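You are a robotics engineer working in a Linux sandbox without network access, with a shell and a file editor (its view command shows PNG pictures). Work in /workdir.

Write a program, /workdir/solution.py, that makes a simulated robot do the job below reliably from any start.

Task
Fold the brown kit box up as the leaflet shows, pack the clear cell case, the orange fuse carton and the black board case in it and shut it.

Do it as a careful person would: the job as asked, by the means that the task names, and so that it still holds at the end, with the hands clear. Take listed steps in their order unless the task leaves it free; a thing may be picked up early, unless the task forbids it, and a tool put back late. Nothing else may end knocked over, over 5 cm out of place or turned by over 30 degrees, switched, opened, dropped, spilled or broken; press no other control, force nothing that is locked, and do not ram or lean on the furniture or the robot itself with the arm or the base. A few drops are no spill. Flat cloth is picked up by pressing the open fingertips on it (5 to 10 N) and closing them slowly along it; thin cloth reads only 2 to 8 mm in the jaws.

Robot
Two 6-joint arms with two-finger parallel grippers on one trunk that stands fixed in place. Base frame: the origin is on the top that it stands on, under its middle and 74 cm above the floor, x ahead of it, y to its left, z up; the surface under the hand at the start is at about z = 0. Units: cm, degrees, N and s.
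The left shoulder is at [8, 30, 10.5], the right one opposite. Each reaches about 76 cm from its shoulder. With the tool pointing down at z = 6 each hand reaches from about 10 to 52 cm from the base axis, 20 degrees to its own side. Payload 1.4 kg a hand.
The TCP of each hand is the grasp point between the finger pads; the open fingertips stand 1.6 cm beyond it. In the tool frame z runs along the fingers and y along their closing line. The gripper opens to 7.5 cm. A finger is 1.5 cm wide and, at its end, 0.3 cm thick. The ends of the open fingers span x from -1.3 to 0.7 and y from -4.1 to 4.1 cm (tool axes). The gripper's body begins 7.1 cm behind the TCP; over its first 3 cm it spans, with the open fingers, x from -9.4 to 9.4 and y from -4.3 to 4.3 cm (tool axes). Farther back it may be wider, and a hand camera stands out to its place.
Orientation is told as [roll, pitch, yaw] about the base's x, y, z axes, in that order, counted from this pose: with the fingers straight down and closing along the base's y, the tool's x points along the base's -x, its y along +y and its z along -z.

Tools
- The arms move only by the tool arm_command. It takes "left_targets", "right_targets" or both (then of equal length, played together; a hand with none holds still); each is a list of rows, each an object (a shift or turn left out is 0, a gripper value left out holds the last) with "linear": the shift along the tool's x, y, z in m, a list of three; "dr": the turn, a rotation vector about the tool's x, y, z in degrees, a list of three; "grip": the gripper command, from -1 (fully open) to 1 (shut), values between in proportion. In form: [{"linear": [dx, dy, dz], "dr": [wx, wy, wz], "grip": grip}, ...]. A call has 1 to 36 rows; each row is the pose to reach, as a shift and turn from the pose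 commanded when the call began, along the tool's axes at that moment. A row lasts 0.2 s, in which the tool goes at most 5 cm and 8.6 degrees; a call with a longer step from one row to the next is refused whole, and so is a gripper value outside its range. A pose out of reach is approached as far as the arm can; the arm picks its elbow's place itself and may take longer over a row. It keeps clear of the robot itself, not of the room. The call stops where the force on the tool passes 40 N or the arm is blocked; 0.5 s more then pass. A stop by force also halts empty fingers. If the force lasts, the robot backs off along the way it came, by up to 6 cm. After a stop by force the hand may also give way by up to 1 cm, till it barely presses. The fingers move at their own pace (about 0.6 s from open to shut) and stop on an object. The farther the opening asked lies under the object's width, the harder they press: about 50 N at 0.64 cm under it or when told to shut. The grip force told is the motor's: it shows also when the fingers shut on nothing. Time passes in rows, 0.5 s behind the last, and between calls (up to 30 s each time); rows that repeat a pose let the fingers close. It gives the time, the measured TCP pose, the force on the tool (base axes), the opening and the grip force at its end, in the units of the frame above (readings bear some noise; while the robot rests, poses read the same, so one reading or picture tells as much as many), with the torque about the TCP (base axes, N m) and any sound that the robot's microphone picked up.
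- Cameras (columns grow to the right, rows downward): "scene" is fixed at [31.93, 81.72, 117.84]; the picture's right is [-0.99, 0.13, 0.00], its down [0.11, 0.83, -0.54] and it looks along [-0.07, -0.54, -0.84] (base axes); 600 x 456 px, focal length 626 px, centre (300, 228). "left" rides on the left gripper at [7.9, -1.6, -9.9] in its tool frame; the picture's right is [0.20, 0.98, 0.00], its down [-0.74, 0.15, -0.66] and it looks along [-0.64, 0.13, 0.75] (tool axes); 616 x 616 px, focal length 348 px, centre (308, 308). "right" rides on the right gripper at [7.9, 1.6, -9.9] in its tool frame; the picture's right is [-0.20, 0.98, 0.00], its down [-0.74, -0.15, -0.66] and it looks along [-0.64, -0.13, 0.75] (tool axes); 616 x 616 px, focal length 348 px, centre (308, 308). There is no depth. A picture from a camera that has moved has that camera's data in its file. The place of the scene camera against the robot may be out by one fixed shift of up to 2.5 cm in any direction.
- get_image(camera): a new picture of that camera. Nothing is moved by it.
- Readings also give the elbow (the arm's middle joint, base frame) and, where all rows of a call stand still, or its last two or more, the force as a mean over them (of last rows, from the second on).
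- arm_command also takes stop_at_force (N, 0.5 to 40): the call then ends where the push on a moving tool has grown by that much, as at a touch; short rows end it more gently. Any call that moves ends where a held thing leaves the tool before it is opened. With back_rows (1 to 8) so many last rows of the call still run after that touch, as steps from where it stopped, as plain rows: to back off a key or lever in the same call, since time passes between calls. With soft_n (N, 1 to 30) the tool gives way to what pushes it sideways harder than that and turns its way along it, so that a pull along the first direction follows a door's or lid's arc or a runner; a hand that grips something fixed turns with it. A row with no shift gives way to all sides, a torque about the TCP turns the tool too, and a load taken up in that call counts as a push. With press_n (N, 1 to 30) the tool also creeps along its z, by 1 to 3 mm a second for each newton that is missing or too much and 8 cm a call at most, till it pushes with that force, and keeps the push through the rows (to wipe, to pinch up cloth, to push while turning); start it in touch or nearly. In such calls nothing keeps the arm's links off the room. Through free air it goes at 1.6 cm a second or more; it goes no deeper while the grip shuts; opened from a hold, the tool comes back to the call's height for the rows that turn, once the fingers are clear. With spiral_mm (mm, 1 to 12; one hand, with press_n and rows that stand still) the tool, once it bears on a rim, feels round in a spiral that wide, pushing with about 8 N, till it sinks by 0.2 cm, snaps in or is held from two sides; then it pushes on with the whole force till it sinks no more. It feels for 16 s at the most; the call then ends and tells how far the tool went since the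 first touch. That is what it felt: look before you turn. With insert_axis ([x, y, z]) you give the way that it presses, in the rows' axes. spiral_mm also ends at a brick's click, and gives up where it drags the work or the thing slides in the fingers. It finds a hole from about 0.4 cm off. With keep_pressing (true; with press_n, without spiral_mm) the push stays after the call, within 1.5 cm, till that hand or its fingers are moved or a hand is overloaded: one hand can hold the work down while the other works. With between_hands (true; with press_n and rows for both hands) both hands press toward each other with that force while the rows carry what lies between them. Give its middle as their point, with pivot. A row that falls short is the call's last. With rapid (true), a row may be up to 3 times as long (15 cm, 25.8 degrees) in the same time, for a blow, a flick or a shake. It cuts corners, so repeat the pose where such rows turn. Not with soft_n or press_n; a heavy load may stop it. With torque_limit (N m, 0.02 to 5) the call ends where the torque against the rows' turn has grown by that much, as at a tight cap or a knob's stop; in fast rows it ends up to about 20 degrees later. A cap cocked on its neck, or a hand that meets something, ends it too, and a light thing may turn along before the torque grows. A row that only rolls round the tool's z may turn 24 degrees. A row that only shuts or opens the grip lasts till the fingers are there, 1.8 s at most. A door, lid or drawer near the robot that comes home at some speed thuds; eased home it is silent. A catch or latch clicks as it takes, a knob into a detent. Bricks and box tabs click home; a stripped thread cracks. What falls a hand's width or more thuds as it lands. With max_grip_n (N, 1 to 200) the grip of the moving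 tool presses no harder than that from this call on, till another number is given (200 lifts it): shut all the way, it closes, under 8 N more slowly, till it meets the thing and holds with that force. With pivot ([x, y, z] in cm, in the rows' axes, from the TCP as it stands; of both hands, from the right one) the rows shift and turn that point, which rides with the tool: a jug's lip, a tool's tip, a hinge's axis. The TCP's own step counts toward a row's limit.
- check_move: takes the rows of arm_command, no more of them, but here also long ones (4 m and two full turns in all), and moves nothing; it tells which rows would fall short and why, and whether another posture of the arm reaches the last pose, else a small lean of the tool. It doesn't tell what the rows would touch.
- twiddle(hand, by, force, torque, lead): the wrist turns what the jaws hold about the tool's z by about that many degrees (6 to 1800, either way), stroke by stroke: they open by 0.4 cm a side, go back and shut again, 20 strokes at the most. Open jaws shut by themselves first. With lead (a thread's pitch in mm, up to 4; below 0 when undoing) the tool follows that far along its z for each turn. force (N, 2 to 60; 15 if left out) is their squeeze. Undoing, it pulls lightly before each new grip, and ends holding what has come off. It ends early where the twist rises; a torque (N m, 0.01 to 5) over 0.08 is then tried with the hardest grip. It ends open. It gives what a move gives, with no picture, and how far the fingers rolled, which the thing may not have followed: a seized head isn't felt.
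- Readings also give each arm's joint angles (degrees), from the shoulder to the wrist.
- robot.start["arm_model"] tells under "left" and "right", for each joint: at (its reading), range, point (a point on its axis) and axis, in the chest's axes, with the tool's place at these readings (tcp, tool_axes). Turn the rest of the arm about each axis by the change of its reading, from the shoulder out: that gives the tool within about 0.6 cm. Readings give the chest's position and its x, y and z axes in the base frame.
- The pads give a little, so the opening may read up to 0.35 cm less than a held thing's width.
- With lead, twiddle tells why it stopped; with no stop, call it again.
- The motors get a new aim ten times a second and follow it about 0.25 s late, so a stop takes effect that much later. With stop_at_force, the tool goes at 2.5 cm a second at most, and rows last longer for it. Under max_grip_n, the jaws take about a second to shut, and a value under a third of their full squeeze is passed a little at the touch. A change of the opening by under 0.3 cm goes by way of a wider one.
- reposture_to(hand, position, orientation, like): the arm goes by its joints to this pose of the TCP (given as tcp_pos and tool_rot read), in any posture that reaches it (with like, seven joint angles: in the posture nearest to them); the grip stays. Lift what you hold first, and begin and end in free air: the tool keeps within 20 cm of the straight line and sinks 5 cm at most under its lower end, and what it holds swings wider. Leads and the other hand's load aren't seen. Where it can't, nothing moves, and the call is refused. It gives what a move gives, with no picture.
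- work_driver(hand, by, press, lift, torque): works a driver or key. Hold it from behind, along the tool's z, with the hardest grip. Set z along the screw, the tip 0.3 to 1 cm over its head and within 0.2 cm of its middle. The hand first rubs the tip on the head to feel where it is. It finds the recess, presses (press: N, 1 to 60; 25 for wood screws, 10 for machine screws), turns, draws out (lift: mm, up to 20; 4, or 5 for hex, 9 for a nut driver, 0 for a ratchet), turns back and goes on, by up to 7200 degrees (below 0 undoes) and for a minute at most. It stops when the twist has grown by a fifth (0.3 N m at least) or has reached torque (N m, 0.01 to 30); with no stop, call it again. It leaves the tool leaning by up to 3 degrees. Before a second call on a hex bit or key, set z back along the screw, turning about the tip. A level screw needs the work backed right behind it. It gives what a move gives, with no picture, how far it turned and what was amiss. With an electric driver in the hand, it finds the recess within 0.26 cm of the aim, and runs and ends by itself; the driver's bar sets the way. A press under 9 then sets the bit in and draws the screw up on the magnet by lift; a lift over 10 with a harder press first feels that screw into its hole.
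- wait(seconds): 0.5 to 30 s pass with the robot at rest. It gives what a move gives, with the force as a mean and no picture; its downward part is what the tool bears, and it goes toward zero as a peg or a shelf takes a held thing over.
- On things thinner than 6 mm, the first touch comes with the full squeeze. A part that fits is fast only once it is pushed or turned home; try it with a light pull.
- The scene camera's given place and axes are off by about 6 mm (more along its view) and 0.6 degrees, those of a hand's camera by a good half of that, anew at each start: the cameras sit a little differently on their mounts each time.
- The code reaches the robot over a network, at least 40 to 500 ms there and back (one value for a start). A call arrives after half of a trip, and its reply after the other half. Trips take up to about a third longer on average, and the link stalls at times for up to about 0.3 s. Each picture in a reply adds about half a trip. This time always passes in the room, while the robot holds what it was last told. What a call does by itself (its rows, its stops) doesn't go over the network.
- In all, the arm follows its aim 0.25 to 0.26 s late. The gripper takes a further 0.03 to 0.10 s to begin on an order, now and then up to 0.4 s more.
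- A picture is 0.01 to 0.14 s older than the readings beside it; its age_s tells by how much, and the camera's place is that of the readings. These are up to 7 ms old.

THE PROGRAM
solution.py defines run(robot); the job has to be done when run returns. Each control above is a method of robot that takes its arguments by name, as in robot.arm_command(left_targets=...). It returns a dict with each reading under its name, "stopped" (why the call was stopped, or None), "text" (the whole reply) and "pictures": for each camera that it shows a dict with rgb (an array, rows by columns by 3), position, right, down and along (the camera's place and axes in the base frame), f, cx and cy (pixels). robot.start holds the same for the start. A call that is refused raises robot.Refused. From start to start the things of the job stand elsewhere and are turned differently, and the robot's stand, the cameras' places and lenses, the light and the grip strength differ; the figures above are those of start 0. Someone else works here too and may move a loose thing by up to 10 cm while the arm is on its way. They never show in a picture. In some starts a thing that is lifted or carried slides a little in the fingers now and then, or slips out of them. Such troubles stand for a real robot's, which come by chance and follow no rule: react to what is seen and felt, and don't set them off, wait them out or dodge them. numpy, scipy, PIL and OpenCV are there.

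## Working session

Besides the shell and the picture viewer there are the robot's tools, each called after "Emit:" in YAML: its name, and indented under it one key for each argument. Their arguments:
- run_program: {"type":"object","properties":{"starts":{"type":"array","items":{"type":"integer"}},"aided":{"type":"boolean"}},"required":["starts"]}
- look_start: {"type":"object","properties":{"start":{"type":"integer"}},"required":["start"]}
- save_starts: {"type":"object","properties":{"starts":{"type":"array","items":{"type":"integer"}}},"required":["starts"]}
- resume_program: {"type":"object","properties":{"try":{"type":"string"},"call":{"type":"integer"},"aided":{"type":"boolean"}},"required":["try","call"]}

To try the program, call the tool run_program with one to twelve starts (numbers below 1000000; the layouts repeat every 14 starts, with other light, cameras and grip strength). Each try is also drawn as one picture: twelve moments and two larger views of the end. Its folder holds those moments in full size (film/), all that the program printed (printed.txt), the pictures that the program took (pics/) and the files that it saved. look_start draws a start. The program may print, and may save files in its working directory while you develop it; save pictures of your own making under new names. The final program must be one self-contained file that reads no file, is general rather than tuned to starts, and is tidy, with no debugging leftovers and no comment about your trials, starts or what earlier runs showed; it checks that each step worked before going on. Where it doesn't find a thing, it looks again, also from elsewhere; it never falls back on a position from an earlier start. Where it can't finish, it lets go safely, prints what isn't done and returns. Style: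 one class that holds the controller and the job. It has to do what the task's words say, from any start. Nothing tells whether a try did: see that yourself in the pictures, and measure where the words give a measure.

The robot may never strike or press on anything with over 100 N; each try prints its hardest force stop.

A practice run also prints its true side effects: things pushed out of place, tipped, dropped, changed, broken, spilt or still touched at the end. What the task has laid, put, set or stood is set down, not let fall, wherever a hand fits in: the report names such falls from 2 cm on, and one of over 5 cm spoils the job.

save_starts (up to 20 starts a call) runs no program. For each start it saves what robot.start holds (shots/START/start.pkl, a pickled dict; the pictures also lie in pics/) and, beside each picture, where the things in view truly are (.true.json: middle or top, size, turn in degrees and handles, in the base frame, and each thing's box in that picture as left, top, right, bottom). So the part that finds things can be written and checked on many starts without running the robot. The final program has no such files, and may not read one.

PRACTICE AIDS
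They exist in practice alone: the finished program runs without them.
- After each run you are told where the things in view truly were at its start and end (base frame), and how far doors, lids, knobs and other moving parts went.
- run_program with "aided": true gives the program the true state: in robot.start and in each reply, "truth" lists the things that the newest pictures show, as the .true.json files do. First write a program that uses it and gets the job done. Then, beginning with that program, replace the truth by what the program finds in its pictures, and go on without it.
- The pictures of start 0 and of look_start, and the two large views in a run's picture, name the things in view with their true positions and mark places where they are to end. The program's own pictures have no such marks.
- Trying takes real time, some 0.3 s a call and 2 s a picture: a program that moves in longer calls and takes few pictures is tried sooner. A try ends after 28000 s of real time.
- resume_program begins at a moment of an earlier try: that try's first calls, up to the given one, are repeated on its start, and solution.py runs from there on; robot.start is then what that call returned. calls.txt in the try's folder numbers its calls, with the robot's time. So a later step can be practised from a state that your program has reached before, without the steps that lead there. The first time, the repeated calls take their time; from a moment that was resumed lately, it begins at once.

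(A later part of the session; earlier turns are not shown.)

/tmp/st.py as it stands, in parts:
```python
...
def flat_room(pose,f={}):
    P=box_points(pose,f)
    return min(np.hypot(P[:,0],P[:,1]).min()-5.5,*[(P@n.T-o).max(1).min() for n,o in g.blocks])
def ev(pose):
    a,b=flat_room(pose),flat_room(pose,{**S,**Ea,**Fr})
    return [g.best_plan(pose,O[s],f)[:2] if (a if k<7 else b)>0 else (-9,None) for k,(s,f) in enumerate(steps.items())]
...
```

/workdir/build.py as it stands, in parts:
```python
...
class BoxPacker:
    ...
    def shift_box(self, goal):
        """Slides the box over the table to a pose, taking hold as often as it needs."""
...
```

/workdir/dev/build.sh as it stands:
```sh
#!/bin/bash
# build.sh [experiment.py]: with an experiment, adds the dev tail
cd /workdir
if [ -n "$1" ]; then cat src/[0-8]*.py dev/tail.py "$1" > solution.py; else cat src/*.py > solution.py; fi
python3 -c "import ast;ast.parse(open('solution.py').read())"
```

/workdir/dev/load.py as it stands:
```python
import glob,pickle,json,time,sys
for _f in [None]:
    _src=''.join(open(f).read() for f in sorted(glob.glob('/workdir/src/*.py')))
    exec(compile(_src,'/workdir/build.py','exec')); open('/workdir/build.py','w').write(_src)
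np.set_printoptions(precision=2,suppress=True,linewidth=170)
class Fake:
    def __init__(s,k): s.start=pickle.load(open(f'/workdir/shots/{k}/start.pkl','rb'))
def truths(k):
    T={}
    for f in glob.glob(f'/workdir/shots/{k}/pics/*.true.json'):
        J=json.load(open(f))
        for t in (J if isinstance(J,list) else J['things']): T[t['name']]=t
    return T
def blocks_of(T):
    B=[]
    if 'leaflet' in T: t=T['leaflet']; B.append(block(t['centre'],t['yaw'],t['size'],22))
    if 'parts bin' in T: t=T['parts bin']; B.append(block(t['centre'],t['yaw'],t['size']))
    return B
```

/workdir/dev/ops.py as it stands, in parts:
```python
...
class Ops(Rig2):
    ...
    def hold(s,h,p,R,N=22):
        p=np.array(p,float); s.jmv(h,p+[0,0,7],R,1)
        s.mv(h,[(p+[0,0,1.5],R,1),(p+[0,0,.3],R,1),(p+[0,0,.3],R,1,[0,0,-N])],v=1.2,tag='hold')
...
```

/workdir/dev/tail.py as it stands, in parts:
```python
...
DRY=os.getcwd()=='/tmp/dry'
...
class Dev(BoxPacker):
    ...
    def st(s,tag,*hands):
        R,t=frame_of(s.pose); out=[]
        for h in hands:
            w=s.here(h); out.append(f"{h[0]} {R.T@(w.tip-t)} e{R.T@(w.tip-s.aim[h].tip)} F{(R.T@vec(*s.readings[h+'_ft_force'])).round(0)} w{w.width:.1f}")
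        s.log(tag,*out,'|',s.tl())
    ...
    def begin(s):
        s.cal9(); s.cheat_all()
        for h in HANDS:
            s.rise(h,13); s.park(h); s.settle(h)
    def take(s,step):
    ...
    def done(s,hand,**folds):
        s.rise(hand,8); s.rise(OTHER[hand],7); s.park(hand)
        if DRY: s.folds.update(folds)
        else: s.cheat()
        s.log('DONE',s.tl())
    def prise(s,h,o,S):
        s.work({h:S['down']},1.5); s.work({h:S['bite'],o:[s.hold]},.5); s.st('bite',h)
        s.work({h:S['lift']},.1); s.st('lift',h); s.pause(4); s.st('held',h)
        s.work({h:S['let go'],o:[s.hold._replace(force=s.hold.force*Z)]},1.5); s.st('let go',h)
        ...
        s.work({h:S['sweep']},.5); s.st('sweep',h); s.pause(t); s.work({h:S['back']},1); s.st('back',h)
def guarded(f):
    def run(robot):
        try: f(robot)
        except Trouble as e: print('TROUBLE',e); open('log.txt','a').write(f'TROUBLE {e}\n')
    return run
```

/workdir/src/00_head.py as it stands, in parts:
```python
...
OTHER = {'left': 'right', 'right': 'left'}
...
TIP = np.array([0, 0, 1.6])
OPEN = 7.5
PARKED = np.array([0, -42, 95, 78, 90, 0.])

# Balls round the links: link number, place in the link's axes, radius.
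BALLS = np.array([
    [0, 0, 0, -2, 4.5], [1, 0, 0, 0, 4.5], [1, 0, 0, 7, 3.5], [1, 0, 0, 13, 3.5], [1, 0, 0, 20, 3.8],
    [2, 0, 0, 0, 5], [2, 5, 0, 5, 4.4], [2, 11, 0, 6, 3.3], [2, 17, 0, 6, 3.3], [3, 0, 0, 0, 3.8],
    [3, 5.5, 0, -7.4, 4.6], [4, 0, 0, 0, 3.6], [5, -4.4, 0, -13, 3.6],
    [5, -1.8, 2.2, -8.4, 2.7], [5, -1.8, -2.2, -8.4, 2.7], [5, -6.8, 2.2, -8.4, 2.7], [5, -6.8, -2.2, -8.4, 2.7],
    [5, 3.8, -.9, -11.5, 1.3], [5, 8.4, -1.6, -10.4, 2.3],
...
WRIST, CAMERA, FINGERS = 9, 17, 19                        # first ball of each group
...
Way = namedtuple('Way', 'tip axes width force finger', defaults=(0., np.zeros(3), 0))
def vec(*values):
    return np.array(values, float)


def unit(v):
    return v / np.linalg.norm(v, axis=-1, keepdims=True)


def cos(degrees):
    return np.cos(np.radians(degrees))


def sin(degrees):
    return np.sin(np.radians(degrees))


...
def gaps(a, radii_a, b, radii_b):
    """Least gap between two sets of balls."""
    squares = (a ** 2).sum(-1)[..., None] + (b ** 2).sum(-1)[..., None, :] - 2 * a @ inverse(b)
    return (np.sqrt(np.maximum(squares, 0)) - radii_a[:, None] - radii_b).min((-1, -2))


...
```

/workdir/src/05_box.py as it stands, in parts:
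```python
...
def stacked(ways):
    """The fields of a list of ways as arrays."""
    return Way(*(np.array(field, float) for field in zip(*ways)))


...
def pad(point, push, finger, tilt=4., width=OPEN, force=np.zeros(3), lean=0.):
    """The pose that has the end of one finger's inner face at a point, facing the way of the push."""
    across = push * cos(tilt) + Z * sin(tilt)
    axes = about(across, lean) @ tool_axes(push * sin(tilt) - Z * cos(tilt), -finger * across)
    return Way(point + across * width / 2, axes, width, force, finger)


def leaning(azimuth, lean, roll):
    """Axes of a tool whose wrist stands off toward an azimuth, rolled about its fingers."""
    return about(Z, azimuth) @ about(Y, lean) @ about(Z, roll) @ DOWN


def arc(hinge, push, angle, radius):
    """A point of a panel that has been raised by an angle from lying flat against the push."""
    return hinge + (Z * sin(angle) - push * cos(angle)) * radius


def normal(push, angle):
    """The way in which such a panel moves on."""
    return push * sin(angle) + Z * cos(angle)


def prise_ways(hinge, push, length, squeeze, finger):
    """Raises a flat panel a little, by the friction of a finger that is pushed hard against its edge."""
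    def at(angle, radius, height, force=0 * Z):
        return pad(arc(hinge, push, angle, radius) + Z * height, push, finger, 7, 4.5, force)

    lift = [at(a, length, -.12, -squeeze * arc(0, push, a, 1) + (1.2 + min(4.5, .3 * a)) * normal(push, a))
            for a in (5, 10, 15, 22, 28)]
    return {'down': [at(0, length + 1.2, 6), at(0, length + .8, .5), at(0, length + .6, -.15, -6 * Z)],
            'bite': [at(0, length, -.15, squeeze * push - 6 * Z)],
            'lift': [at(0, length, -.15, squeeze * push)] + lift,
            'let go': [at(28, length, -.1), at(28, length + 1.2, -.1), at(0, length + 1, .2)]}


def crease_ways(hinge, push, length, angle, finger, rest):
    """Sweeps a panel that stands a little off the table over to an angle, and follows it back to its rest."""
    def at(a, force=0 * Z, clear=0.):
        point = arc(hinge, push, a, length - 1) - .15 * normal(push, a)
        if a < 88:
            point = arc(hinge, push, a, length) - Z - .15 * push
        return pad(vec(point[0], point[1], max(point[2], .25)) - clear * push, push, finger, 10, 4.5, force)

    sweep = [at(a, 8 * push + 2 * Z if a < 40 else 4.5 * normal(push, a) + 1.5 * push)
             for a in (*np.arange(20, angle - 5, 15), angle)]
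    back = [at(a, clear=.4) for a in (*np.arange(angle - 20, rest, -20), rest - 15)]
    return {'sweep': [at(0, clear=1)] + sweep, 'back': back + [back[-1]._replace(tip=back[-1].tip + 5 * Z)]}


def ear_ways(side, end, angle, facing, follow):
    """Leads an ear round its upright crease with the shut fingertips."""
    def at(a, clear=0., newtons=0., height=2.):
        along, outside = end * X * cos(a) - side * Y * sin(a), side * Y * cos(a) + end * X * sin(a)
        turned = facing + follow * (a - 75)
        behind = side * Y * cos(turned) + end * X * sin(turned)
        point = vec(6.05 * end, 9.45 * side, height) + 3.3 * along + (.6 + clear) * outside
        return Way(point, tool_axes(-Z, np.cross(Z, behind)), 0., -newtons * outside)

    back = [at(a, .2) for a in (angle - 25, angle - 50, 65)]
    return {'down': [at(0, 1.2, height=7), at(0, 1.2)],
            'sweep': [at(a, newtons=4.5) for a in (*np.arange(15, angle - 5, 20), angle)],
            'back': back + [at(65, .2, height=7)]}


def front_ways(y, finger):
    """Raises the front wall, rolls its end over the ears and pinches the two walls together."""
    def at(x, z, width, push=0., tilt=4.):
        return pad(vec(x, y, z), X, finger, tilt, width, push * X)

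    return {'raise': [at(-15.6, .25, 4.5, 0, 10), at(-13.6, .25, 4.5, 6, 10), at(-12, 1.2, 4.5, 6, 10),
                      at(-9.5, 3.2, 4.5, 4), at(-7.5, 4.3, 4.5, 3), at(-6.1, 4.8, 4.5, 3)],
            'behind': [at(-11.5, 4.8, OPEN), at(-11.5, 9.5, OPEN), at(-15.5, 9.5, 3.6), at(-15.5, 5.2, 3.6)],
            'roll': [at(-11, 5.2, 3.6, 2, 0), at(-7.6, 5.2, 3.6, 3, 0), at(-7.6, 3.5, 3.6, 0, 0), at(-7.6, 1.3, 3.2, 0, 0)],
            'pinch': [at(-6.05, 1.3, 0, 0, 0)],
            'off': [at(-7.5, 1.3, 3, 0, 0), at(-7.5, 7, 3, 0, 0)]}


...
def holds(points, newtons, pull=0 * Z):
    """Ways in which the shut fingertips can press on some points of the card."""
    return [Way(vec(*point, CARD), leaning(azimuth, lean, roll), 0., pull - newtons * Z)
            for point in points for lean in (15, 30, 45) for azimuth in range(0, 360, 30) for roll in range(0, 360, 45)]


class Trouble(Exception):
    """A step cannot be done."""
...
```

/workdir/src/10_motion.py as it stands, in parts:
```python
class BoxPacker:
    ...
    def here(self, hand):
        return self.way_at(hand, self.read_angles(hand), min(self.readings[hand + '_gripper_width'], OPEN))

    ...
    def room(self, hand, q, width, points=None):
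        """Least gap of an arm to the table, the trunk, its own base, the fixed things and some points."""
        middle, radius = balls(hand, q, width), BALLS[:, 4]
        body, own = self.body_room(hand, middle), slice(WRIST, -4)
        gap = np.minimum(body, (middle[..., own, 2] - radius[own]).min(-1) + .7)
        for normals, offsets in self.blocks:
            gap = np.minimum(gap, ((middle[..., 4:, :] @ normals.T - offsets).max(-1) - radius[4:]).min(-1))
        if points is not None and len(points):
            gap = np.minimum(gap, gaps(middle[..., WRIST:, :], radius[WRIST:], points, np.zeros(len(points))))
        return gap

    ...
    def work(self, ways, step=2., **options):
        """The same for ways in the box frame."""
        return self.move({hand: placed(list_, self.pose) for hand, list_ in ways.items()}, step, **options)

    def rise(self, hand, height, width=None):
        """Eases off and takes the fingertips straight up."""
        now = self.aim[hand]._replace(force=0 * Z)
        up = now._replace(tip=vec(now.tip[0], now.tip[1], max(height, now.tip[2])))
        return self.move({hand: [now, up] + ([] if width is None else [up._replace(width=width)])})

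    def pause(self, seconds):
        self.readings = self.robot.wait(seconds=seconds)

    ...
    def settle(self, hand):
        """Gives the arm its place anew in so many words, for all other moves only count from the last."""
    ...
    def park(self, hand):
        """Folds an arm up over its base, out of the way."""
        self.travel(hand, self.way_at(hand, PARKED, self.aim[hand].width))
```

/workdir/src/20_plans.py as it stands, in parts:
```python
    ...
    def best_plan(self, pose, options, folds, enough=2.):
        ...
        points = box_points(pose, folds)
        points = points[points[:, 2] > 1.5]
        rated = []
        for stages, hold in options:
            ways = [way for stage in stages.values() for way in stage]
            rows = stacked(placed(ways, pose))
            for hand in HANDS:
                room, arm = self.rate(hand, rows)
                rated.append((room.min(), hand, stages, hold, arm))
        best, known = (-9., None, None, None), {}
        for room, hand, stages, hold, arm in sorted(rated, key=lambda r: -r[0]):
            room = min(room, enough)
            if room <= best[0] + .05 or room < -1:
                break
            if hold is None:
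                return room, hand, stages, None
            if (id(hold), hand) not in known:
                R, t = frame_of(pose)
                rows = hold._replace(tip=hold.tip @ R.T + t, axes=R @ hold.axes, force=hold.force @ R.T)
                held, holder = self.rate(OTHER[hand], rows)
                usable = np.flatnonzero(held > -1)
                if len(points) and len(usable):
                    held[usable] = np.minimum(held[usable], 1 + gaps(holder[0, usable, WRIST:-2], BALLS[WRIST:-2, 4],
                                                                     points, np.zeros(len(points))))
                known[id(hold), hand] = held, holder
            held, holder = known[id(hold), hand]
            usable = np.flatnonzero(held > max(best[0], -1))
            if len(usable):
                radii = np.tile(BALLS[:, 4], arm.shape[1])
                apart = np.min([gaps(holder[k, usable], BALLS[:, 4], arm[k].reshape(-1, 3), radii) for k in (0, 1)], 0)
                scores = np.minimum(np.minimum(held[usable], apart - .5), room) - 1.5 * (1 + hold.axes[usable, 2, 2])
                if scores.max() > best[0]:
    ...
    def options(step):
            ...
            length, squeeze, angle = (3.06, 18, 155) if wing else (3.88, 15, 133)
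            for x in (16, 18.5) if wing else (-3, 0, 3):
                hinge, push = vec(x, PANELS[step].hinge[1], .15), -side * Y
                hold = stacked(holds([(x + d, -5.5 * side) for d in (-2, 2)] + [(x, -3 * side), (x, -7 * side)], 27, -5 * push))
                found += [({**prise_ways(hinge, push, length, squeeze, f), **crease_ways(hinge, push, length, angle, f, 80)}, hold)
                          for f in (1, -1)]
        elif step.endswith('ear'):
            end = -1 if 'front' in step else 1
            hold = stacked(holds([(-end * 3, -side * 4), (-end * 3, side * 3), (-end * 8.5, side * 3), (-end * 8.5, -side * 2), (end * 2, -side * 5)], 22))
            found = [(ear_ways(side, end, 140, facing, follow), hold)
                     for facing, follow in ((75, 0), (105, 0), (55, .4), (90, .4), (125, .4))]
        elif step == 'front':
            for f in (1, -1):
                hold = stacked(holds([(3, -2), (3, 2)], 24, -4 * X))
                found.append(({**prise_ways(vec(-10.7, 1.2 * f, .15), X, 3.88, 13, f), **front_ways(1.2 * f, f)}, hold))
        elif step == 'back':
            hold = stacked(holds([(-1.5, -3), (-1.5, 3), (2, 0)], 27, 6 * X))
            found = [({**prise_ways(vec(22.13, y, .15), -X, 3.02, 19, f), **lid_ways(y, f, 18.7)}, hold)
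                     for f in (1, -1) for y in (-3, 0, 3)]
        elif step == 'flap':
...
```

```bash
cd /workdir; d=$(ls -d runs/* | tail -1); cut -c1-190 $d/log.txt
```

```text
#26 t83 slide right [ 0.  11.   0.3] [ 0.  0. -1.] 29
#30 t99 found right wanted [  23.2   -7.4 -135.9] is [  22.6   -9.7 -129. ]
#31 t102 found right wanted [  22.6   -9.7 -129. ] is [  22.6   -9.7 -129. ]
#31 t102 slide right [ 0.  11.   0.3] [ 0.  0. -1.] 22
#34 t108 found right wanted [  26.4   -3.9 -135.3] is [  25.6   -5.7 -128. ]
#35 t110 found right wanted [  25.6   -5.7 -128. ] is [  25.6   -5.7 -128. ]
#35 t110 slide right [8.3 0.  0.3] [ 0.  0. -1.] 25
#38 t120 found right wanted [  27.6    1.2 -127.9] is [  27.    -1.1 -128. ]
#39 t122 found right wanted [  27.    -1.1 -128. ] is [  27.    -1.1 -128. ]
#39 t122 slide right [8.3 0.  0.3] [ 0.  0. -1.] 23
#42 t129 found right wanted [  28.5    5.4 -134.6] is [  27.7    3.3 -132. ]
#43 t131 found right wanted [  27.7    3.3 -132. ] is [  27.7    3.4 -132. ]
#43 t131 slide left [8.3 0.  0.3] [ 0.  0. -1.] 19
#47 t144 found left wanted [  28.6    9.3 -147.3] is [  27.9    8.1 -140. ]
#48 t147 found left wanted [  27.9    8.1 -140. ] is [  27.9    8.1 -140. ]
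#48 t147 slide left [8.3 0.  0.3] [ 0.  0. -1.] 16
#51 t154 found left wanted [  30.2   14.3 -153.8] is [  29.5   13.2 -146. ]
#52 t156 found left wanted [  29.5   13.2 -146. ] is [  29.5   13.2 -147. ]
#52 t156 slide left [8.3 0.  0.3] [ 0.  0. -1.] 11
#55 t163 found left wanted [  28.7   14.6 -170.7] is [  28.7   15.5 -153. ]
#56 t165 found left wanted [  28.7   15.5 -153. ] is [  28.7   15.5 -153. ]
#56 t165 slide left [ 0.  11.   0.3] [ 0.  0. -1.] 11
#59 t175 found left wanted [  26.2   18.  -172.6] is [  26.5   17.5 -168. ]
#60 t178 found left wanted [  24.   12. -195.] is [ 23.9  13.  175. ]
#61 t180 found left wanted [ 23.9  13.  175. ] is [ 23.9  13.  175. ]
#61 t180 slide left [ 0.  11.   0.3] [ 0.  0. -1.] 4
#64 t186 found left wanted [ 24.  12. 165.] is [ 23.7  12.4 169. ]
#65 t189 found left wanted [ 23.7  12.4 169. ] is [ 23.7  12.3 169. ]
#65 t189 slide left [ 0.  11.   0.3] [ 0.  0. -1.] 2
#68 t194 found left wanted [ 24.  12. 165.] is [ 23.7  12.3 169. ]
#69 t196 found left wanted [ 23.7  12.3 169. ] is [ 23.7  12.3 169. ]
#69 t196 slide left [ 0.  11.   0.3] [ 0.  0. -1.] 2
#72 t202 found left wanted [ 24.  12. 165.] is [ 23.8  12.3 168. ]
#73 t204 found left wanted [ 23.8  12.3 168. ] is [ 23.7  12.3 168. ]
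#73 t204 PLAN left side 1.9 right (array([ 1. , -5.5,  0.3]), array([ 0.3, -0. , -1. ])) 1
#75 t212 hold l [ 0.7 -5.3 -0.1] e[-0.3  0.2 -0.4] F[-1.  0. 27.] w0.0 | LBE=1 LW=1 box[ 23.7  12.3 168. ]
#78 t222 bite r [ 3.7 10.5  0.3] e[ 0.7 -0.3 -0. ] F[ 2. 24.  4.] w4.7 | LBE=1 LW=1 box[ 23.7  12.3 168. ]
#79 t228 lift r [ 3.8 10.1  1.9] e[ 0.8 -0.3 -0.2] F[ 2. 18. -1.] w4.7 | LS=23 LBE=1 LW=1 box[ 23.7  12.4 168. ]
#80 t232 held r [ 3.8 10.   1.9] e[ 0.8 -0.4 -0.2] F[ 1. 17. -1.] w4.7 | LS=23 LBE=1 LW=1 box[ 23.7  12.5 168. ]
#81 t235 let go r [ 3.3 11.5  0.8] e[ 0.3 -0.3  0.2] F[0. 1. 3.] w4.5 | LS=8 LBE=1 LW=1 box[ 23.7  12.5 168. ]
#82 t240 sweep r [3.5 4.3 3.1] e[ 0.5 -0.7  0.3] F[-0. 15.  2.] w4.5 | LS=136 LFE=-3 LBE=-3 LW=1 box[ 23.7  12.5 168. ]
#84 t254 back r [3.  9.3 7.7] e[-0.   0.2 -0.4] F[ 1.  1. -3.] w4.5 | LS=82 LFE=-1 LBE=-1 LW=1 box[ 23.7  12.5 168. ]
#88 t265 DONE LS=82 LFE=-1 LBE=-1 LW=1 box[ 23.7  12.5 168. ]
#88 t265 PLAN right side 1.0 left (array([-2. ,  5.5,  0.3]), array([ 0.2, -0.1, -1. ])) 1
#91 t278 hold r [-2.   5.6 -0.1] e[-0.   0.1 -0.4] F[-1.  1. 27.] w0.0 | LS=82 LFE=-1 LBE=-1 LW=1 box[ 23.7  12.5 168. ]
#94 t285 bite l [  0.1 -10.2   0.2] e[ 0.1  0.6 -0.1] F[ -1. -16.   7.] w4.6 | LS=82 LFE=-1 LBE=-1 LW=1 box[ 23.7  12.5 168. ]
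#95 t290 lift l [ 0.5 -4.4  3.3] e[0.5 6.  1.1] F[ 0. -1. -2.] w4.4 | LS=82 LFE=-1 LBE=-1 LW=1 RS=4 box[ 23.7  12.5 168. ]
#96 t295 held l [ 0.5 -4.3  3.3] e[0.5 6.  1.2] F[-1. -1. -3.] w4.4 | LS=82 LFE=-1 LBE=-1 LW=1 RS=4 box[ 23.7  12.5 168. ]
#97 t297 let go l [  0.1 -11.6   0.6] e[ 0.1  0.2 -0. ] F[-2.  1.  3.] w4.4 | LS=82 LFE=-1 LBE=-1 LW=1 RS=4 box[ 23.7  12.5 168. ]
#98 t303 sweep l [-0.2 -3.2  2.9] e[-0.2  1.9  0.1] F[ 0. -2.  3.] w4.4 | LS=82 LFE=-1 LBE=-1 LW=1 RS=4 box[ 23.7  12.5 168. ]
#100 t316 back l [ 0.1 -9.   8. ] e[ 0.1  0.1 -0. ] F[ 2.  1. -3.] w4.4 | LS=82 LFE=-1 LBE=-1 LW=1 RS=4 box[ 23.7  12.5 168. ]
#104 t323 DONE LS=82 LFE=-1 LBE=-1 LW=1 RS=4 RBE=1 box[ 23.7  12.5 168. ]
```

View /workdir/runs/028_start9/film.png

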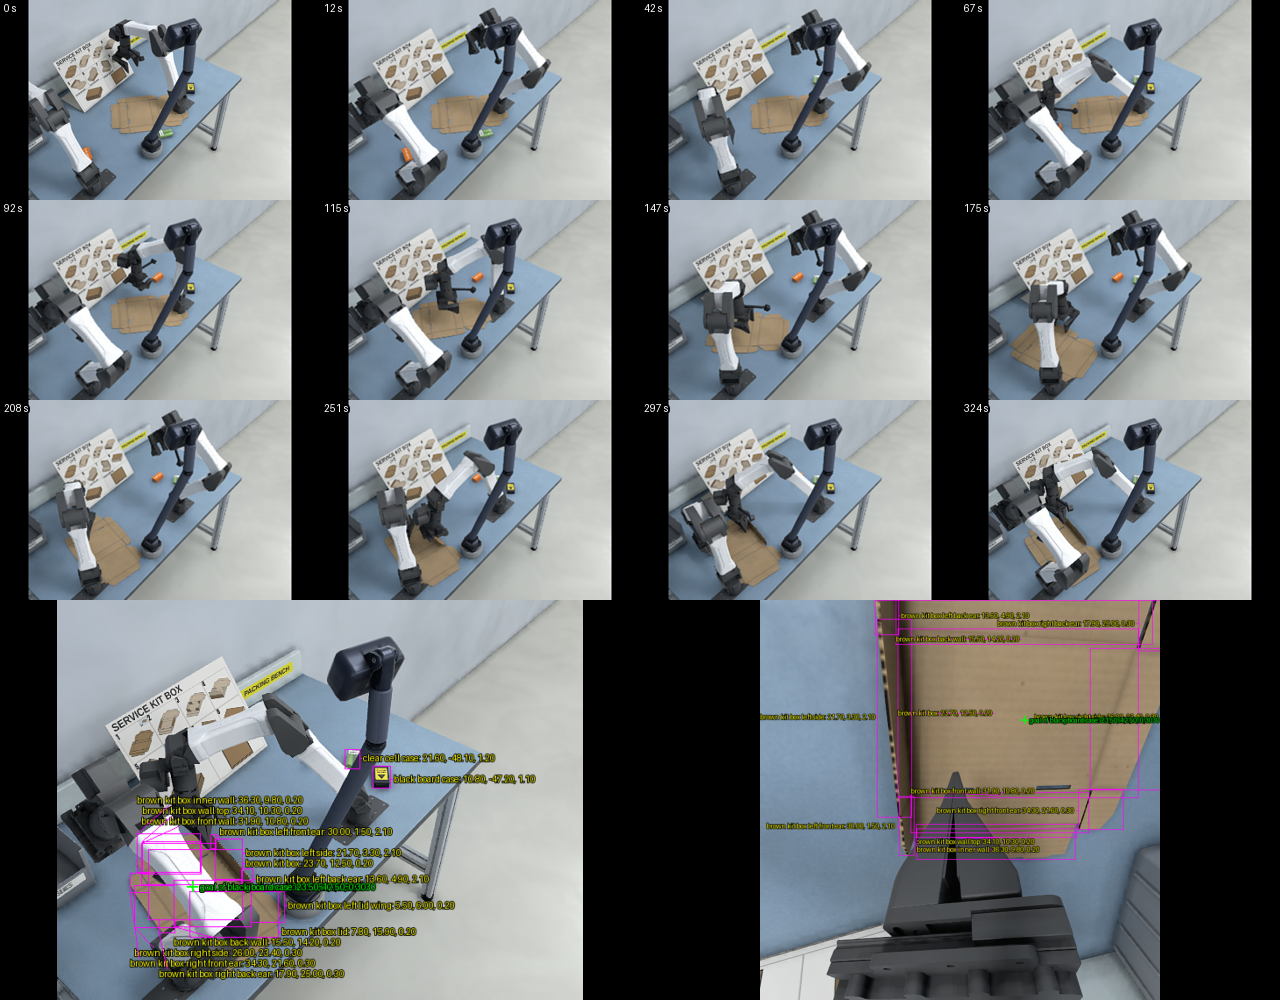

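```bash
cd /workdir; ls -l --time-style=full-iso solution.py runs/028_start9 runs/027_start9 | awk '{print $7,$9}'; ls -l --time-style=full-iso runs/028_start9/film | head -4 | awk '{print $7,$9}'
```

```text
17:31:41.399427386 solution.py
 
 
 
00:00:00.000000000 calls.txt
17:30:25.301193055 film
00:00:00.000000000 film.png
17:24:04.185179125 log.txt
17:24:05.224935706 pics
17:24:03.737923895 printed.txt
17:30:12.069192571 probe.pkl
17:24:03.151555940 solution.py
 
 
 
00:00:00.000000000 calls.txt
17:40:21.549214847 film
00:00:00.000000000 film.png
17:39:56.545213933 log.txt
17:39:56.536208754 pics
17:32:56.366448268 printed.txt
17:32:55.824342510 solution.py
 
00:00:00.000000000 00_0s.png
00:00:00.000000000 01_12s.png
00:00:00.000000000 02_42s.png
```

```bash
cd /workdir; export OMP_NUM_THREADS=1
python3 - <<'E'
p='src/05_box.py'; s=open(p).read()
old=s[s.index("    lift = [at(a, length, -.12"):s.index("def ear_ways")]
new='''    lift = [at(a, length, -.12, -squeeze * arc(0, push, a, 1) + (1.2 + min(4.5, .3 * a)) * normal(push, a))
            for a in (5, 10, 15, 20, 25)]
    return {'down': [at(0, length + 1.4, 3), at(0, length + 1.1, .5), at(0, length + .9, -.15, -6 * Z)],
            'bite': [at(0, length, -.15, squeeze * push - 6 * Z)],
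            'lift': [at(0, length, -.15, squeeze * push)] + lift,
            'let go': [at(25, length, -.1), at(25, length + 1.4, -.1)]}


def crease_ways(hinge, push, length, angle, finger, rest):
    """Sweeps a panel that stands a little off the table over to an angle, and follows it back to its rest."""
    def at(a, force=0 * Z, clear=0.):
        point = arc(hinge, push, a, length - 1) - .15 * normal(push, a)
        if a < 88:
            point = arc(hinge, push, a, length) - Z - .15 * push
        return pad(point - clear * push, push, finger, 10, 4.5, force)

    sweep = [at(45, 9 * push + Z)] + [at(a, 4.5 * normal(push, a) + 1.5 * push) for a in (*np.arange(60, angle - 5, 15), angle)]
    back = [at(a, clear=.4) for a in (*np.arange(angle - 20, rest, -20), rest - 15)]
    return {'sweep': sweep, 'back': back + [back[-1]._replace(tip=back[-1].tip + 5 * Z)]}


'''
s=s.replace(old,new); open(p,'w').write(s)
p='dev/tail.py'; s=open(p).read()
old=s[s.index("    def prise(s,h,o,S):"):s.index("def guarded")]
new='''    def slipped(s,h):
        f=s.aim[h].force*vec(1,1,0); return not DRY and (s.here(h).tip-s.aim[h].tip)@unit(f)>2.2
    def prise(s,h,o,S,need=1):
        for k in range(5):
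            s.work({h:S['down']},1.5); s.work({h:S['bite'],o:[s.hold]},.5); s.st('bite',h)
            if not s.slipped(h):
                s.work({h:S['lift']},.2 if k else .12); s.st('lift',h)
                if not s.slipped(h):
                    if k>=need: return True
                    s.pause(2.5)
            s.work({h:S['let go']},1.5); s.st('let go',h)
        raise Trouble('prise')
    def crease(s,h,S,t):
        o=OTHER[h]
        s.work({h:S['sweep'],o:[s.hold._replace(force=s.hold.force*Z)]},.5); s.st('sweep',h); s.pause(t); s.work({h:S['back']},1); s.st('back',h)
'''
s=s.replace(old,new)
s=s.replace("""            s.rise(h,13); s.park(h); s.settle(h)""","""            if np.abs(s.wanted[h]-PARKED).max()>6: s.rise(h,10); s.park(h)
            s.settle(h)""")
open(p,'w').write(s)
E
cat > exp/e4.py <<'E'
@guarded
def run(robot):
    g=Dev(robot); g.begin()
    if DRY: g.pose=vec(23.7,12.5,168); g.folds={'left side':82}; g.items={}
    for step in ('right side',):
        h,o,S=g.take(step); g.prise(h,o,S); g.crease(h,S,9); g.done(h,**{step:80})
    for step in ('left front ear','left back ear'):
        h,o,S=g.take(step); g.work({h:S['down']}); g.crease(h,S,7); g.done(h,**{step:80})
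    g.shift_box(vec(21,15,90))
    for step in ('right front ear','right back ear'):
        h,o,S=g.take(step); g.work({h:S['down']}); g.crease(h,S,7); g.done(h,**{step:80})
E
dev/build.sh exp/e4.py; python3 dev/dry.py 9; grep -E "PLAN|DONE|TROU|slide" /tmp/dry/log.txt | cut -c1-150; sed -n 84,90p runs/028_start9/calls.txt
```

```text
#7 t8 PLAN right side 1.1 left (array([-2. ,  5.5,  0.3]), array([ 0.2, -0.1, -1. ])) 1
#24 t57 DONE  box[  20.9  -14.1 -131. ]
#24 t57 PLAN left front ear 1.9 right (array([ 3. , -4. ,  0.3]), array([ 0. ,  0.3, -1. ])) 0
#35 t94 DONE  box[  20.9  -14.1 -131. ]
#35 t94 PLAN left back ear 1.8 right (array([-3. , -4. ,  0.3]), array([ 0.2,  0.1, -1. ])) 0
#45 t134 DONE  box[  20.9  -14.1 -131. ]
#45 t134 slide left [ 0.  -9.3  1.7] [ 0.  0. -1.] 17
#52 t147 PLAN right front ear 1.3 left (array([-2. ,  5. ,  0.3]), array([ 0.4, -0.2, -0.9])) 0
#63 t189 DONE  box[  20.9  -14.1 -131. ]
#63 t189 PLAN right back ear 1.9 left (array([-3. ,  4. ,  0.3]), array([ 0.2, -0.1, -1. ])) 0
#73 t224 DONE  box[  20.9  -14.1 -131. ]
84 253.7 s arm_command
85 254.8 s arm_command
86 258.1 s arm_command
87 264.9 s arm_command
88 265.1 s get_image
89 270.9 s arm_command
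90 274.9 s arm_command
```

Emit:
resume_program:
  try: "028_start9"
  call: 88
  aided: true

```text
start 9: the program ran to its end; ended at 446 s after 55 calls; force stops 0; side effects: none; picture: runs/029_start9/film.png
truly, at the start (base frame, cm): brown kit box middle [20.9, -14.1, 0.2], turned 139.0 degrees; clear cell case middle [0.9, -11.5, 1.2], turned 148.0 degrees; brown kit box inside top [20.8, -14.3, 0.3], turned 139.0 degrees; orange fuse carton middle [20.2, 21.5, 1.4], turned -114.0 degrees; black board case middle [10.8, -47.2, 1.1], turned 38.0 degrees; parts bin middle [53.5, 35.0, 6.3], turned -90.0 degrees; brown kit box left side middle [29.2, -21.5, 0.2], turned to 0.0 degrees (shut 90.0, open 0.0); brown kit box left front ear middle [34.8, -15.1, 0.2], turned to 0.0 degrees (shut 90.0, open 0.0); brown kit box left back ear middle [23.7, -27.7, 0.2], turned to 0.0 degrees (shut 90.0, open 0.0); leaflet middle [54.7, -15.6, 13.3], turned -85.0 degrees; brown kit box left lid wing middle [17.6, -33.2, 0.2], turned to 0.0 degrees (shut 90.0, open 0.0); brown kit box front wall middle [26.4, -7.8, 0.2], turned to -0.0 degrees (shut 90.0, open 0.0); brown kit box back wall middle [15.3, -20.4, 0.2], turned to -0.0 degrees (shut 90.0, open 0.0); brown kit box wall top middle [27.9, -6.1, 0.2], turned to -0.0 degrees (shut 90.0, open 0.0); brown kit box inner wall middle [29.4, -4.4, 0.2], turned to 0.0 degrees (shut 90.0, open 0.0); brown kit box lid middle [10.2, -26.3, 0.2], turned to -0.0 degrees (shut 90.0, open 0.0)
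truly, at the end (base frame, cm): brown kit box middle [21.1, 15.2, 0.2], turned 0.0 degrees; clear cell case middle [21.6, -48.1, 1.2], turned 30.0 degrees; brown kit box inside top [21.1, 15.4, 0.3], turned 0.0 degrees; black board case middle [10.8, -47.2, 1.1], turned 38.0 degrees; brown kit box left side middle [11.4, 15.2, 2.0], turned to 73.1 degrees (shut 90.0, open 0.0); brown kit box back wall middle [21.1, 23.6, 0.2], turned to 0.0 degrees (shut 90.0, open 0.0); brown kit box left front ear middle [13.6, 9.6, 2.7], turned to 102.2 degrees (shut 90.0, open 0.0); brown kit box front wall middle [21.1, 6.8, 0.2], turned to 0.1 degrees (shut 90.0, open 0.0); brown kit box right side middle [30.6, 15.2, 2.1], turned to 80.0 degrees (shut 90.0, open 0.0); brown kit box wall top middle [21.1, 4.5, 0.2], turned to 0.0 degrees (shut 90.0, open 0.0); brown kit box lid middle [21.1, 31.4, 0.2], turned to -0.0 degrees (shut 90.0, open 0.0); brown kit box right back ear middle [30.7, 23.5, 2.0], turned to -1.2 degrees (shut 90.0, open 0.0); brown kit box left lid wing middle [11.0, 31.7, 0.2], turned to 0.6 degrees (shut 90.0, open 0.0); brown kit box inner wall middle [21.1, 2.3, 0.2], turned to 0.0 degrees (shut 90.0, open 0.0); brown kit box right front ear middle [30.6, 6.7, 2.1], turned to -1.2 degrees (shut 90.0, open 0.0); brown kit box right lid wing middle [31.3, 31.7, 0.2], turned to 0.3 degrees (shut 90.0, open 0.0)
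truly, parts that move: brown kit box left side turns from 90 (shut) to 0 (open) degrees: 0 at the start, -0.1 to 137.5 on the way, 73.1 at the end; brown kit box left front ear turns from 90 (shut) to 0 (open) degrees: 0 at the start, -6.8 to 172 on the way, 102.2 at the end; brown kit box left back ear turns from 90 (shut) to 0 (open) degrees: 0 at the start, -6.8 to 172 on the way, 102.3 at the end; brown kit box left lid wing turns from 90 (shut) to 0 (open) degrees: 0 at the start, 0 to 0.7 on the way, 0.6 at the end; brown kit box front wall turns from 90 (shut) to 0 (open) degrees: -0 at the start, -0 to 0.1 on the way, 0.1 at the end; brown kit box back wall turns from 90 (shut) to 0 (open) degrees: -0 at the start, -0 to 0.6 on the way, 0 at the end; brown kit box wall top turns from 90 (shut) to 0 (open) degrees: -0 at the start, -0 to -0 on the way, 0 at the end; brown kit box inner wall turns from 90 (shut) to 0 (open) degrees: 0 at the start, 0 to 0 on the way, 0 at the end
TROUBLE move failed
```

```bash
cd /workdir; d=$(ls -d runs/* | tail -1); cut -c1-230 $d/log.txt; ls $d/film
```

```text
#5 t274 PLAN right side 1.6 left (array([0. , 3. , 0.3]), array([-0.2, -0.4, -0.9])) 1
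#7 t285 hold r [ 0.1  3.9 -0.8] e[ 0.1  0.9 -1.1] F[-1. -2. 26.] w0.0 | LS=82 LBE=-1 LFE=-1 LW=1 box[ 23.7  12.5 168. ]
#10 t291 bite l [  0.1 -10.2   0.3] e[ 0.1  0.6 -0. ] F[ -3. -16.   4.] w4.6 | LS=82 LBE=-1 LFE=-1 LW=1 box[ 23.7  12.5 168. ]
#11 t295 lift l [ 0.5 -4.8  3.1] e[0.5 5.6 1.1] F[-1. -1. -2.] w4.4 | RS=4 LS=82 LBE=-1 LFE=-1 LW=1 box[ 23.7  12.5 168. ]
#12 t297 let go l [  0.  -11.5   2.6] e[0.  0.2 0. ] F[ 4.  1. -3.] w4.4 | RS=4 LS=82 LBE=-1 LFE=-1 LW=1 box[ 23.7  12.5 168. ]
#14 t300 bite l [ -0.  -10.2   0.3] e[-0.   0.6 -0. ] F[ -6. -15.   8.] w4.6 | RS=4 LS=82 LBE=-1 LFE=-1 LW=1 box[ 23.7  12.5 168. ]
#15 t304 lift l [-0.  -9.6  2.2] e[-0.   0.8  0.3] F[  3. -15.   0.] w4.5 | RS=34 LS=82 LBE=-1 LFE=-1 LW=1 box[ 23.7  12.5 168. ]
#16 t308 sweep l [ 0.  -4.5  2.8] e[0.  0.6 0.1] F[ 2. -4.  4.] w4.5 | RS=135 RFE=-1 LS=82 LBE=-1 LFE=-1 LW=1 box[ 23.7  12.5 168. ]
#18 t321 back l [ 0.1 -9.2  8. ] e[ 0.1 -0.  -0. ] F[-0.  1. -5.] w4.4 | RS=80 RFE=-1 LS=82 LBE=-1 LFE=-1 LW=1 box[ 23.7  12.5 168. ]
#22 t328 DONE RS=80 RFE=-1 LS=82 LBE=-1 LFE=-1 LW=1 box[ 23.7  12.5 168. ]
#22 t328 PLAN left front ear 1.9 right (array([ 3. , -4. ,  0.3]), array([ 0. ,  0.3, -1. ])) 0
#25 t342 hold l [ 3.2 -4.2 -0. ] e[ 0.2 -0.2 -0.3] F[-1. -0. 20.] w0.0 | RS=80 RFE=-1 LS=82 LBE=-1 LFE=-1 LW=1 box[ 23.7  12.5 168. ]
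#28 t353 sweep r [-1.9  8.8  1.7] e[ 2.   1.9 -0.3] F[-5. -7.  0.] w0.0 | RS=80 RFE=-1 LS=69 LBE=-1 LFE=172 LW=1 box[ 23.7  12.5 168. ]
#30 t363 back r [-7.9  6.8  6.7] e[ 0.3 -0.  -0.3] F[ 4.  6. -4.] w0.0 | RS=80 RFE=-1 LS=69 LBE=-1 LFE=102 LW=1 box[ 23.7  12.5 168. ]
#34 t372 DONE RS=80 RFE=-1 LS=69 LBE=-1 LFE=102 LW=1 box[ 23.7  12.5 168. ]
#34 t372 PLAN left back ear 1.8 right (array([-3. , -4. ,  0.3]), array([ 0.2,  0.1, -1. ])) 0
#36 t378 hold l [-3.2 -4.  -0.1] e[-0.2 -0.  -0.4] F[ 2. -1. 22.] w0.0 | RS=80 RFE=-1 LS=69 LBE=-1 LFE=102 LW=1 box[ 23.7  12.5 168. ]
#39 t393 sweep r [2.4 8.8 1.9] e[-1.5  1.9 -0.1] F[-0. -6.  0.] w0.0 | RS=80 RFE=-1 LS=74 LBE=172 LFE=102 LW=1 box[ 23.7  12.5 168. ]
#41 t403 back r [8.  6.9 6.6] e[-0.1  0.1 -0.4] F[-1.  4. -4.] w0.0 | RS=80 RFE=-1 LS=73 LBE=102 LFE=102 LW=1 box[ 23.7  12.5 168. ]
#45 t415 DONE RS=80 RFE=-1 LS=73 LBE=102 LFE=102 LW=1 box[ 23.7  12.5 168. ]
#45 t415 slide left [ 0.  -9.3  1.7] [ 0.  0. -1.] 17
#48 t424 found left wanted [ 23.5  12.6 143.6] is [ 23.9  12.6 144. ]
#49 t426 found left wanted [ 22.6  13.2 119.2] is [ 22.8  13.2 120. ]
#50 t428 found left wanted [21.3 14.6 94.9] is [21.5 14.6 95. ]
#51 t429 found left wanted [21. 15. 90.] is [21.2 15.1 90. ]
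#52 t431 found left wanted [21.2 15.1 90. ] is [21.1 15.1 90. ]
#52 t431 PLAN right front ear 1.0 left (array([3. , 4. , 0.3]), array([ 0.6, -0.4, -0.7])) 0
#55 t445     ! stopped in row 13 (right hand): the arm was blocked (hand on something outside); the commanded pose is now the measured one ['stops so far: 1', 'stopped in row 13 (right hand): the arm was blocked (hand on something
#55 t445 FAILED {'right': (array([ 83.5,  23.5, 103.5,  13.3, 105.5, -25.4]), array([ 83.6,  34.9, 113.1,  21.2,  99.3, -22.6]))} RS=80 RFE=-1 LS=73 LBE=102 LFE=102 LW=1 box[21.1 15.2 90. ]
TROUBLE move failed
00_0s.png
01_29s.png
02_61s.png
03_92s.png
04_122s.png
05_156s.png
06_184s.png
07_232s.png
08_265s.png
09_328s.png
10_393s.png
11_446s.png
```

```bash
cd /workdir; d=$(ls -d runs/* | tail -1); python3 - <<E
from PIL import Image
im=Image.open('$d/film.png'); print(im.size); im.crop((0,600,1280,1000)).save('/tmp/v.png')
E
tail -2 $d/log.txt | cut -c1-600; grep "!" $d/log.txt | cut -c150-700
```

```text
(1280, 1000)
#55 t445 FAILED {'right': (array([ 83.5,  23.5, 103.5,  13.3, 105.5, -25.4]), array([ 83.6,  34.9, 113.1,  21.2,  99.3, -22.6]))} RS=80 RFE=-1 LS=73 LBE=102 LFE=102 LW=1 box[21.1 15.2 90. ]
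TROUBLE move failed
 far: 1', 'stopped in row 13 (right hand): the arm was blocked (hand on something outside); the commanded pose is now the measured one']
```

View /tmp/v.png

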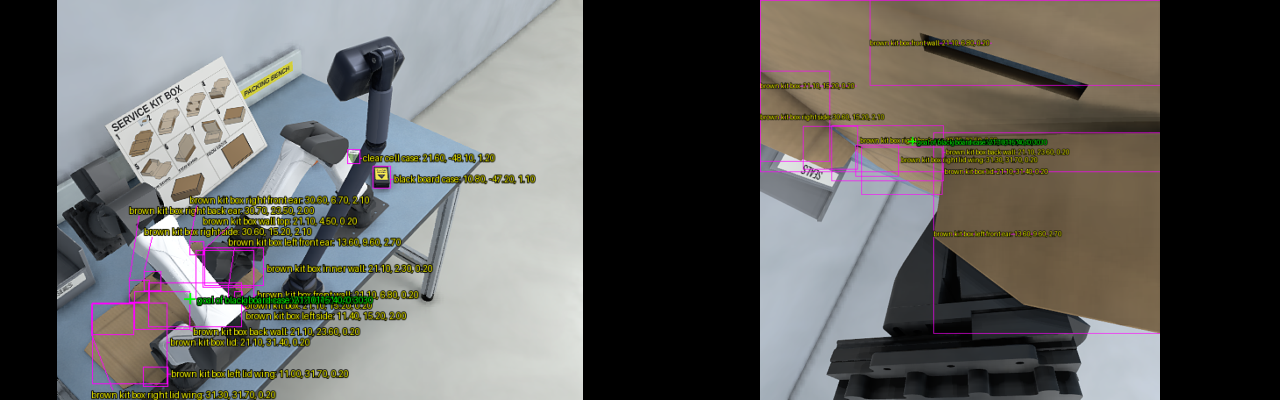

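```bash
cd /workdir; export OMP_NUM_THREADS=1
python3 - <<'E'
p='src/05_box.py'; s=open(p).read()
old=s[s.index("def ear_ways"):s.index("def front_ways")]
new='''def ear_ways(side, end, angle, axes):
    """Leads an ear round its upright crease with the shut fingertips."""
    def at(a, clear=0., newtons=0., height=2.2):
        along, outside = end * X * cos(a) - side * Y * sin(a), side * Y * cos(a) + end * X * sin(a)
        contact = max(SHUT_END @ axes.T, key=lambda point: -point @ outside) * vec(1, 1, 0)
        point = vec(6.05 * end, 9.5 * side, height) + 3.2 * along + (.15 + clear) * outside
        return Way(point - contact @ outside * outside - .5 * contact @ along * along, axes, 0., -newtons * outside)

    back = [at(a, .3) for a in (angle - 25, angle - 50, 70)]
    return {'down': [at(0, 1.4, height=6), at(0, 1.4)],
            'sweep': [at(a, newtons=1.3) for a in (*np.arange(15, angle - 5, 20), angle)],
            'back': back + [at(70, .3, height=7)]}


'''
s=s.replace(old,new)
s=s.replace("for point in points for lean in (15, 30, 45)","for point in points for lean in (12, 25, 38)")
open(p,'w').write(s)
p='src/00_head.py'; s=open(p).read()
s=s.replace("OPEN = 7.5\n","OPEN = 7.5\nSHUT_END = np.array([(x, y * s, z) for x, y, z in ((.7, .25, 0), (-.4, .25, 0), (.7, .5, -1.3), (-1.6, .5, -1.3)) for s in (1, -1)])\n")
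open(p,'w').write(s)
p='src/20_plans.py'; s=open(p).read()
old=s[s.index("            hold = stacked(holds([(-end * 3"):s.index("        elif step == 'front'")]
new='''            hold = stacked(holds([(-end * 2, -side * 4), (-end * 2, side * 3), (-9, 0), (13, 4), (13, -4), (19, 0)], 12))
            found = [(ear_ways(side, end, 150, leaning(azimuth, lean, roll - azimuth)), hold) for roll in range(0, 360, 30)
                     for azimuth, lean in ((0, 0), (0, 18), (90, 18), (180, 18), (270, 18))]
'''
s=s.replace(old,new)
s=s.replace("""1 + gaps(holder[0, usable, WRIST:-2], BALLS[WRIST:-2, 4],
                                                                     points, np.zeros(len(points))))""","""gaps(holder[0, usable, WRIST:], BALLS[WRIST:, 4],
                                                                 points, np.full(len(points), -.4)))""")
s=s.replace("rated.append((room.min(), hand, stages, hold, arm))","rated.append((room.min() - 3 * (1 + rows.axes[0, 2, 2]) * (room.min() > 0), hand, stages, hold, arm))")
s=s.replace("""        for room, hand, stages, hold, arm in sorted(rated, key=lambda r: -r[0]):
            room = min(room, enough)
""","""        for room, hand, stages, hold, arm in sorted(rated, key=lambda r: -r[0])[:12]:
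""")
s=s.replace("rated.append((room.min() - 3 * (1 + rows.axes[0, 2, 2]) * (room.min() > 0), hand","rated.append((min(room.min(), enough + room.min() / 50) - 3 * (1 + rows.axes[0, 2, 2]), hand")
open(p,'w').write(s)
p='src/10_motion.py'; s=open(p).read()
s=s.replace("(middle[..., own, 2] - radius[own]).min(-1) + .7)","(middle[..., own, 2] - radius[own]).min(-1))")
open(p,'w').write(s)
E
cat /tmp/st.py /tmp/scan.py /tmp/show.py
```

```text
exec(open('/workdir/dev/load.py').read())
g=BoxPacker(Fake(0))
g.blocks=[b for k in (0,3,6,9,10) for b in blocks_of(truths(k))]
S={'left side':80,'right side':80}; Ea={f'{a} {b} ear':80 for a in HANDS for b in ('front','back')}; Fr={'front':90,'rim':90,'inner':90}
steps={'left side':{'right side':80},'right side':{'left side':80},**{e:{**S,**{k:80 for k in Ea if k!=e}} for e in Ea},'front':{**S,**Ea},'back':{**S,**Ea,**Fr},'left wing':{**S,**Ea,**Fr,'right wing':90},'right wing':{**S,**Ea,**Fr,'left wing':90},'flap':{**S,**Ea,**Fr,'left wing':90,'right wing':90},'shut':{}}
O={s:g.options(s) for s in steps}
def flat_room(pose,f={}):
    P=box_points(pose,f)
    return min(np.hypot(P[:,0],P[:,1]).min()-5.5,*[(P@n.T-o).max(1).min() for n,o in g.blocks])
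def ev(pose):
    a,b=flat_room(pose),flat_room(pose,{**S,**Ea,**Fr})
    return [g.best_plan(pose,O[s],f)[:2] if (a if k<7 else b)>0 else (-9,None) for k,(s,f) in enumerate(steps.items())]
if __name__=='__main__':
  t=time.time()
  for pose in [(27,14,-120),(24,16,-105),(24,10,-100),(25,2,-90),(25,10,70)]:
    print(pose,round(flat_room(pose),1),' '.join(f'{(h or "-")[0]}{r:.1f}' for r,h in ev(pose)))
  print(time.time()-t)
import sys
__name__='x'
exec(open('/tmp/st.py').read())
part=int(sys.argv[1]); out={}
poses=[(x,y,a) for a in range(-180,180,15) for x in range(12,37,3) for y in range(-3,31,3)]
poses=[p for p in poses if flat_room(p,{**S,**Ea,**Fr})>0]
print(len(poses),flush=True)
for p in poses[part::2]:
    out[p]=ev(p); pickle.dump(out,open(f'/tmp/scan{part}.pkl','wb'))
import pickle,numpy as np,itertools
D={}
for k in (0,1): D.update(pickle.load(open(f'/tmp/scan{k}.pkl','rb')))
P=list(D); M=np.array([[r for r,h in D[p]] for p in P])
names='Ls Rs LFe LBe RFe RBe front back Lw Rw flap shut'.split()
print('count>0.5',dict(zip(names,(M>.5).sum(0).tolist())))
def top(cols,n=4):
    m=M[:,cols].min(1)
    for i in np.argsort(-m)[:n]: print('  ',P[i],' '.join(f'{(h or "-")[0]}{r:.1f}' for r,h in D[P[i]]))
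for cols in ([0,1],[2,3,4,5],[0,1,2,3,4,5,6],[8,9],[7,8,9,10,11]):
    print([names[c] for c in cols]); top(cols)
print('=== two-station covers')
T=M[:,:7]; ok=np.flatnonzero(T.max(1)>0.5); res=[]
for i in ok:
    for j in ok:
        if T[i,:2].min()<0.3 and T[i,:2].max()<.8: continue
        if T[j,6]<.8: continue
        s=min(np.maximum(T[i,:6],T[j,:6]).min(),T[j,6])
        # sides first
        if T[i,:2].min()<s:
            s=min(s,max(T[i,:2].min(),min(T[i,:2].max(),T[j,2:6].min())))
        turn=abs((P[i][2]-P[j][2]+180)%360-180); t2=abs((P[j][2]+120+180)%360-180)
        res.append((s-.002*(turn+t2),s,i,j))
res.sort(reverse=True)
seen=set()
for _,s,i,j in res[:4000]:
    k=(P[i][2],P[j][2])
    if k in seen: continue
    seen.add(k); print(round(s,1),P[i],T[i].round(1).tolist(),P[j],T[j].round(1).tolist())
    if len(seen)>9: break
print('front+lid'); top([6,7,8,9,10,11]); top([6],3)
```

```bash
cd /workdir; export OMP_NUM_THREADS=1; cp /tmp/st.py dev/st.py; cp /tmp/scan.py dev/scan.py; cp /tmp/show.py dev/show.py; cat > /tmp/a.py <<'E'
__name__='x'
exec(open('/workdir/dev/st.py').read())
print(list(steps))
for pose in [(24,12,165),(24,12,180),(27,12,165),(27,15,165),(21,15,90),(24,15,-105),(30,18,-120),(27,15,-150),(24,12,135)]:
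    t=time.time(); print(pose,round(flat_room(pose),1),' '.join(f'{(h or "-")[0]}{r:.1f}' for r,h in ev(pose)),round(time.time()-t,1))
E
python3 /tmp/a.py
```

```text
['left side', 'right side', 'left front ear', 'left back ear', 'right front ear', 'right back ear', 'front', 'back', 'left wing', 'right wing', 'flap', 'shut']
(24, 12, 165) 0.5 r1.9 l1.4 r2.0 l2.0 l1.9 l2.0 l-1.0 --9.0 --9.0 --9.0 --9.0 --9.0 3.6
(24, 12, 180) -1.9 --9.0 --9.0 --9.0 --9.0 --9.0 --9.0 --9.0 --9.0 --9.0 --9.0 --9.0 --9.0 0.0
(27, 12, 165) 0.0 r1.9 l1.1 r1.9 r2.0 l1.1 l1.9 --9.0 --9.0 r0.3 --9.0 --9.0 --9.0 3.5
(27, 15, 165) -1.5 --9.0 --9.0 --9.0 --9.0 --9.0 --9.0 --9.0 --9.0 r0.3 --9.0 --9.0 --9.0 0.2
(21, 15, 90) 4.5 l0.2 l1.5 r2.0 --9.0 r2.0 l2.0 r1.2 --9.0 --9.0 l-0.1 l1.2 --9.0 2.7
(24, 15, -105) 1.9 l-0.1 --9.0 l1.9 l2.0 l1.4 r2.1 l0.9 r1.9 r1.6 r-0.5 r2.0 r0.3 3.4
(30, 18, -120) -4.0 --9.0 --9.0 --9.0 --9.0 --9.0 --9.0 --9.0 r1.1 r1.2 l1.1 r1.5 r0.3 1.3
(27, 15, -150) -0.5 --9.0 --9.0 --9.0 --9.0 --9.0 --9.0 --9.0 --9.0 r1.1 --9.0 l-0.3 --9.0 0.4
(24, 12, 135) 2.8 r1.7 l0.9 r2.1 l1.9 r1.9 l2.1 --9.0 --9.0 --9.0 --9.0 --9.0 --9.0 3.2
```

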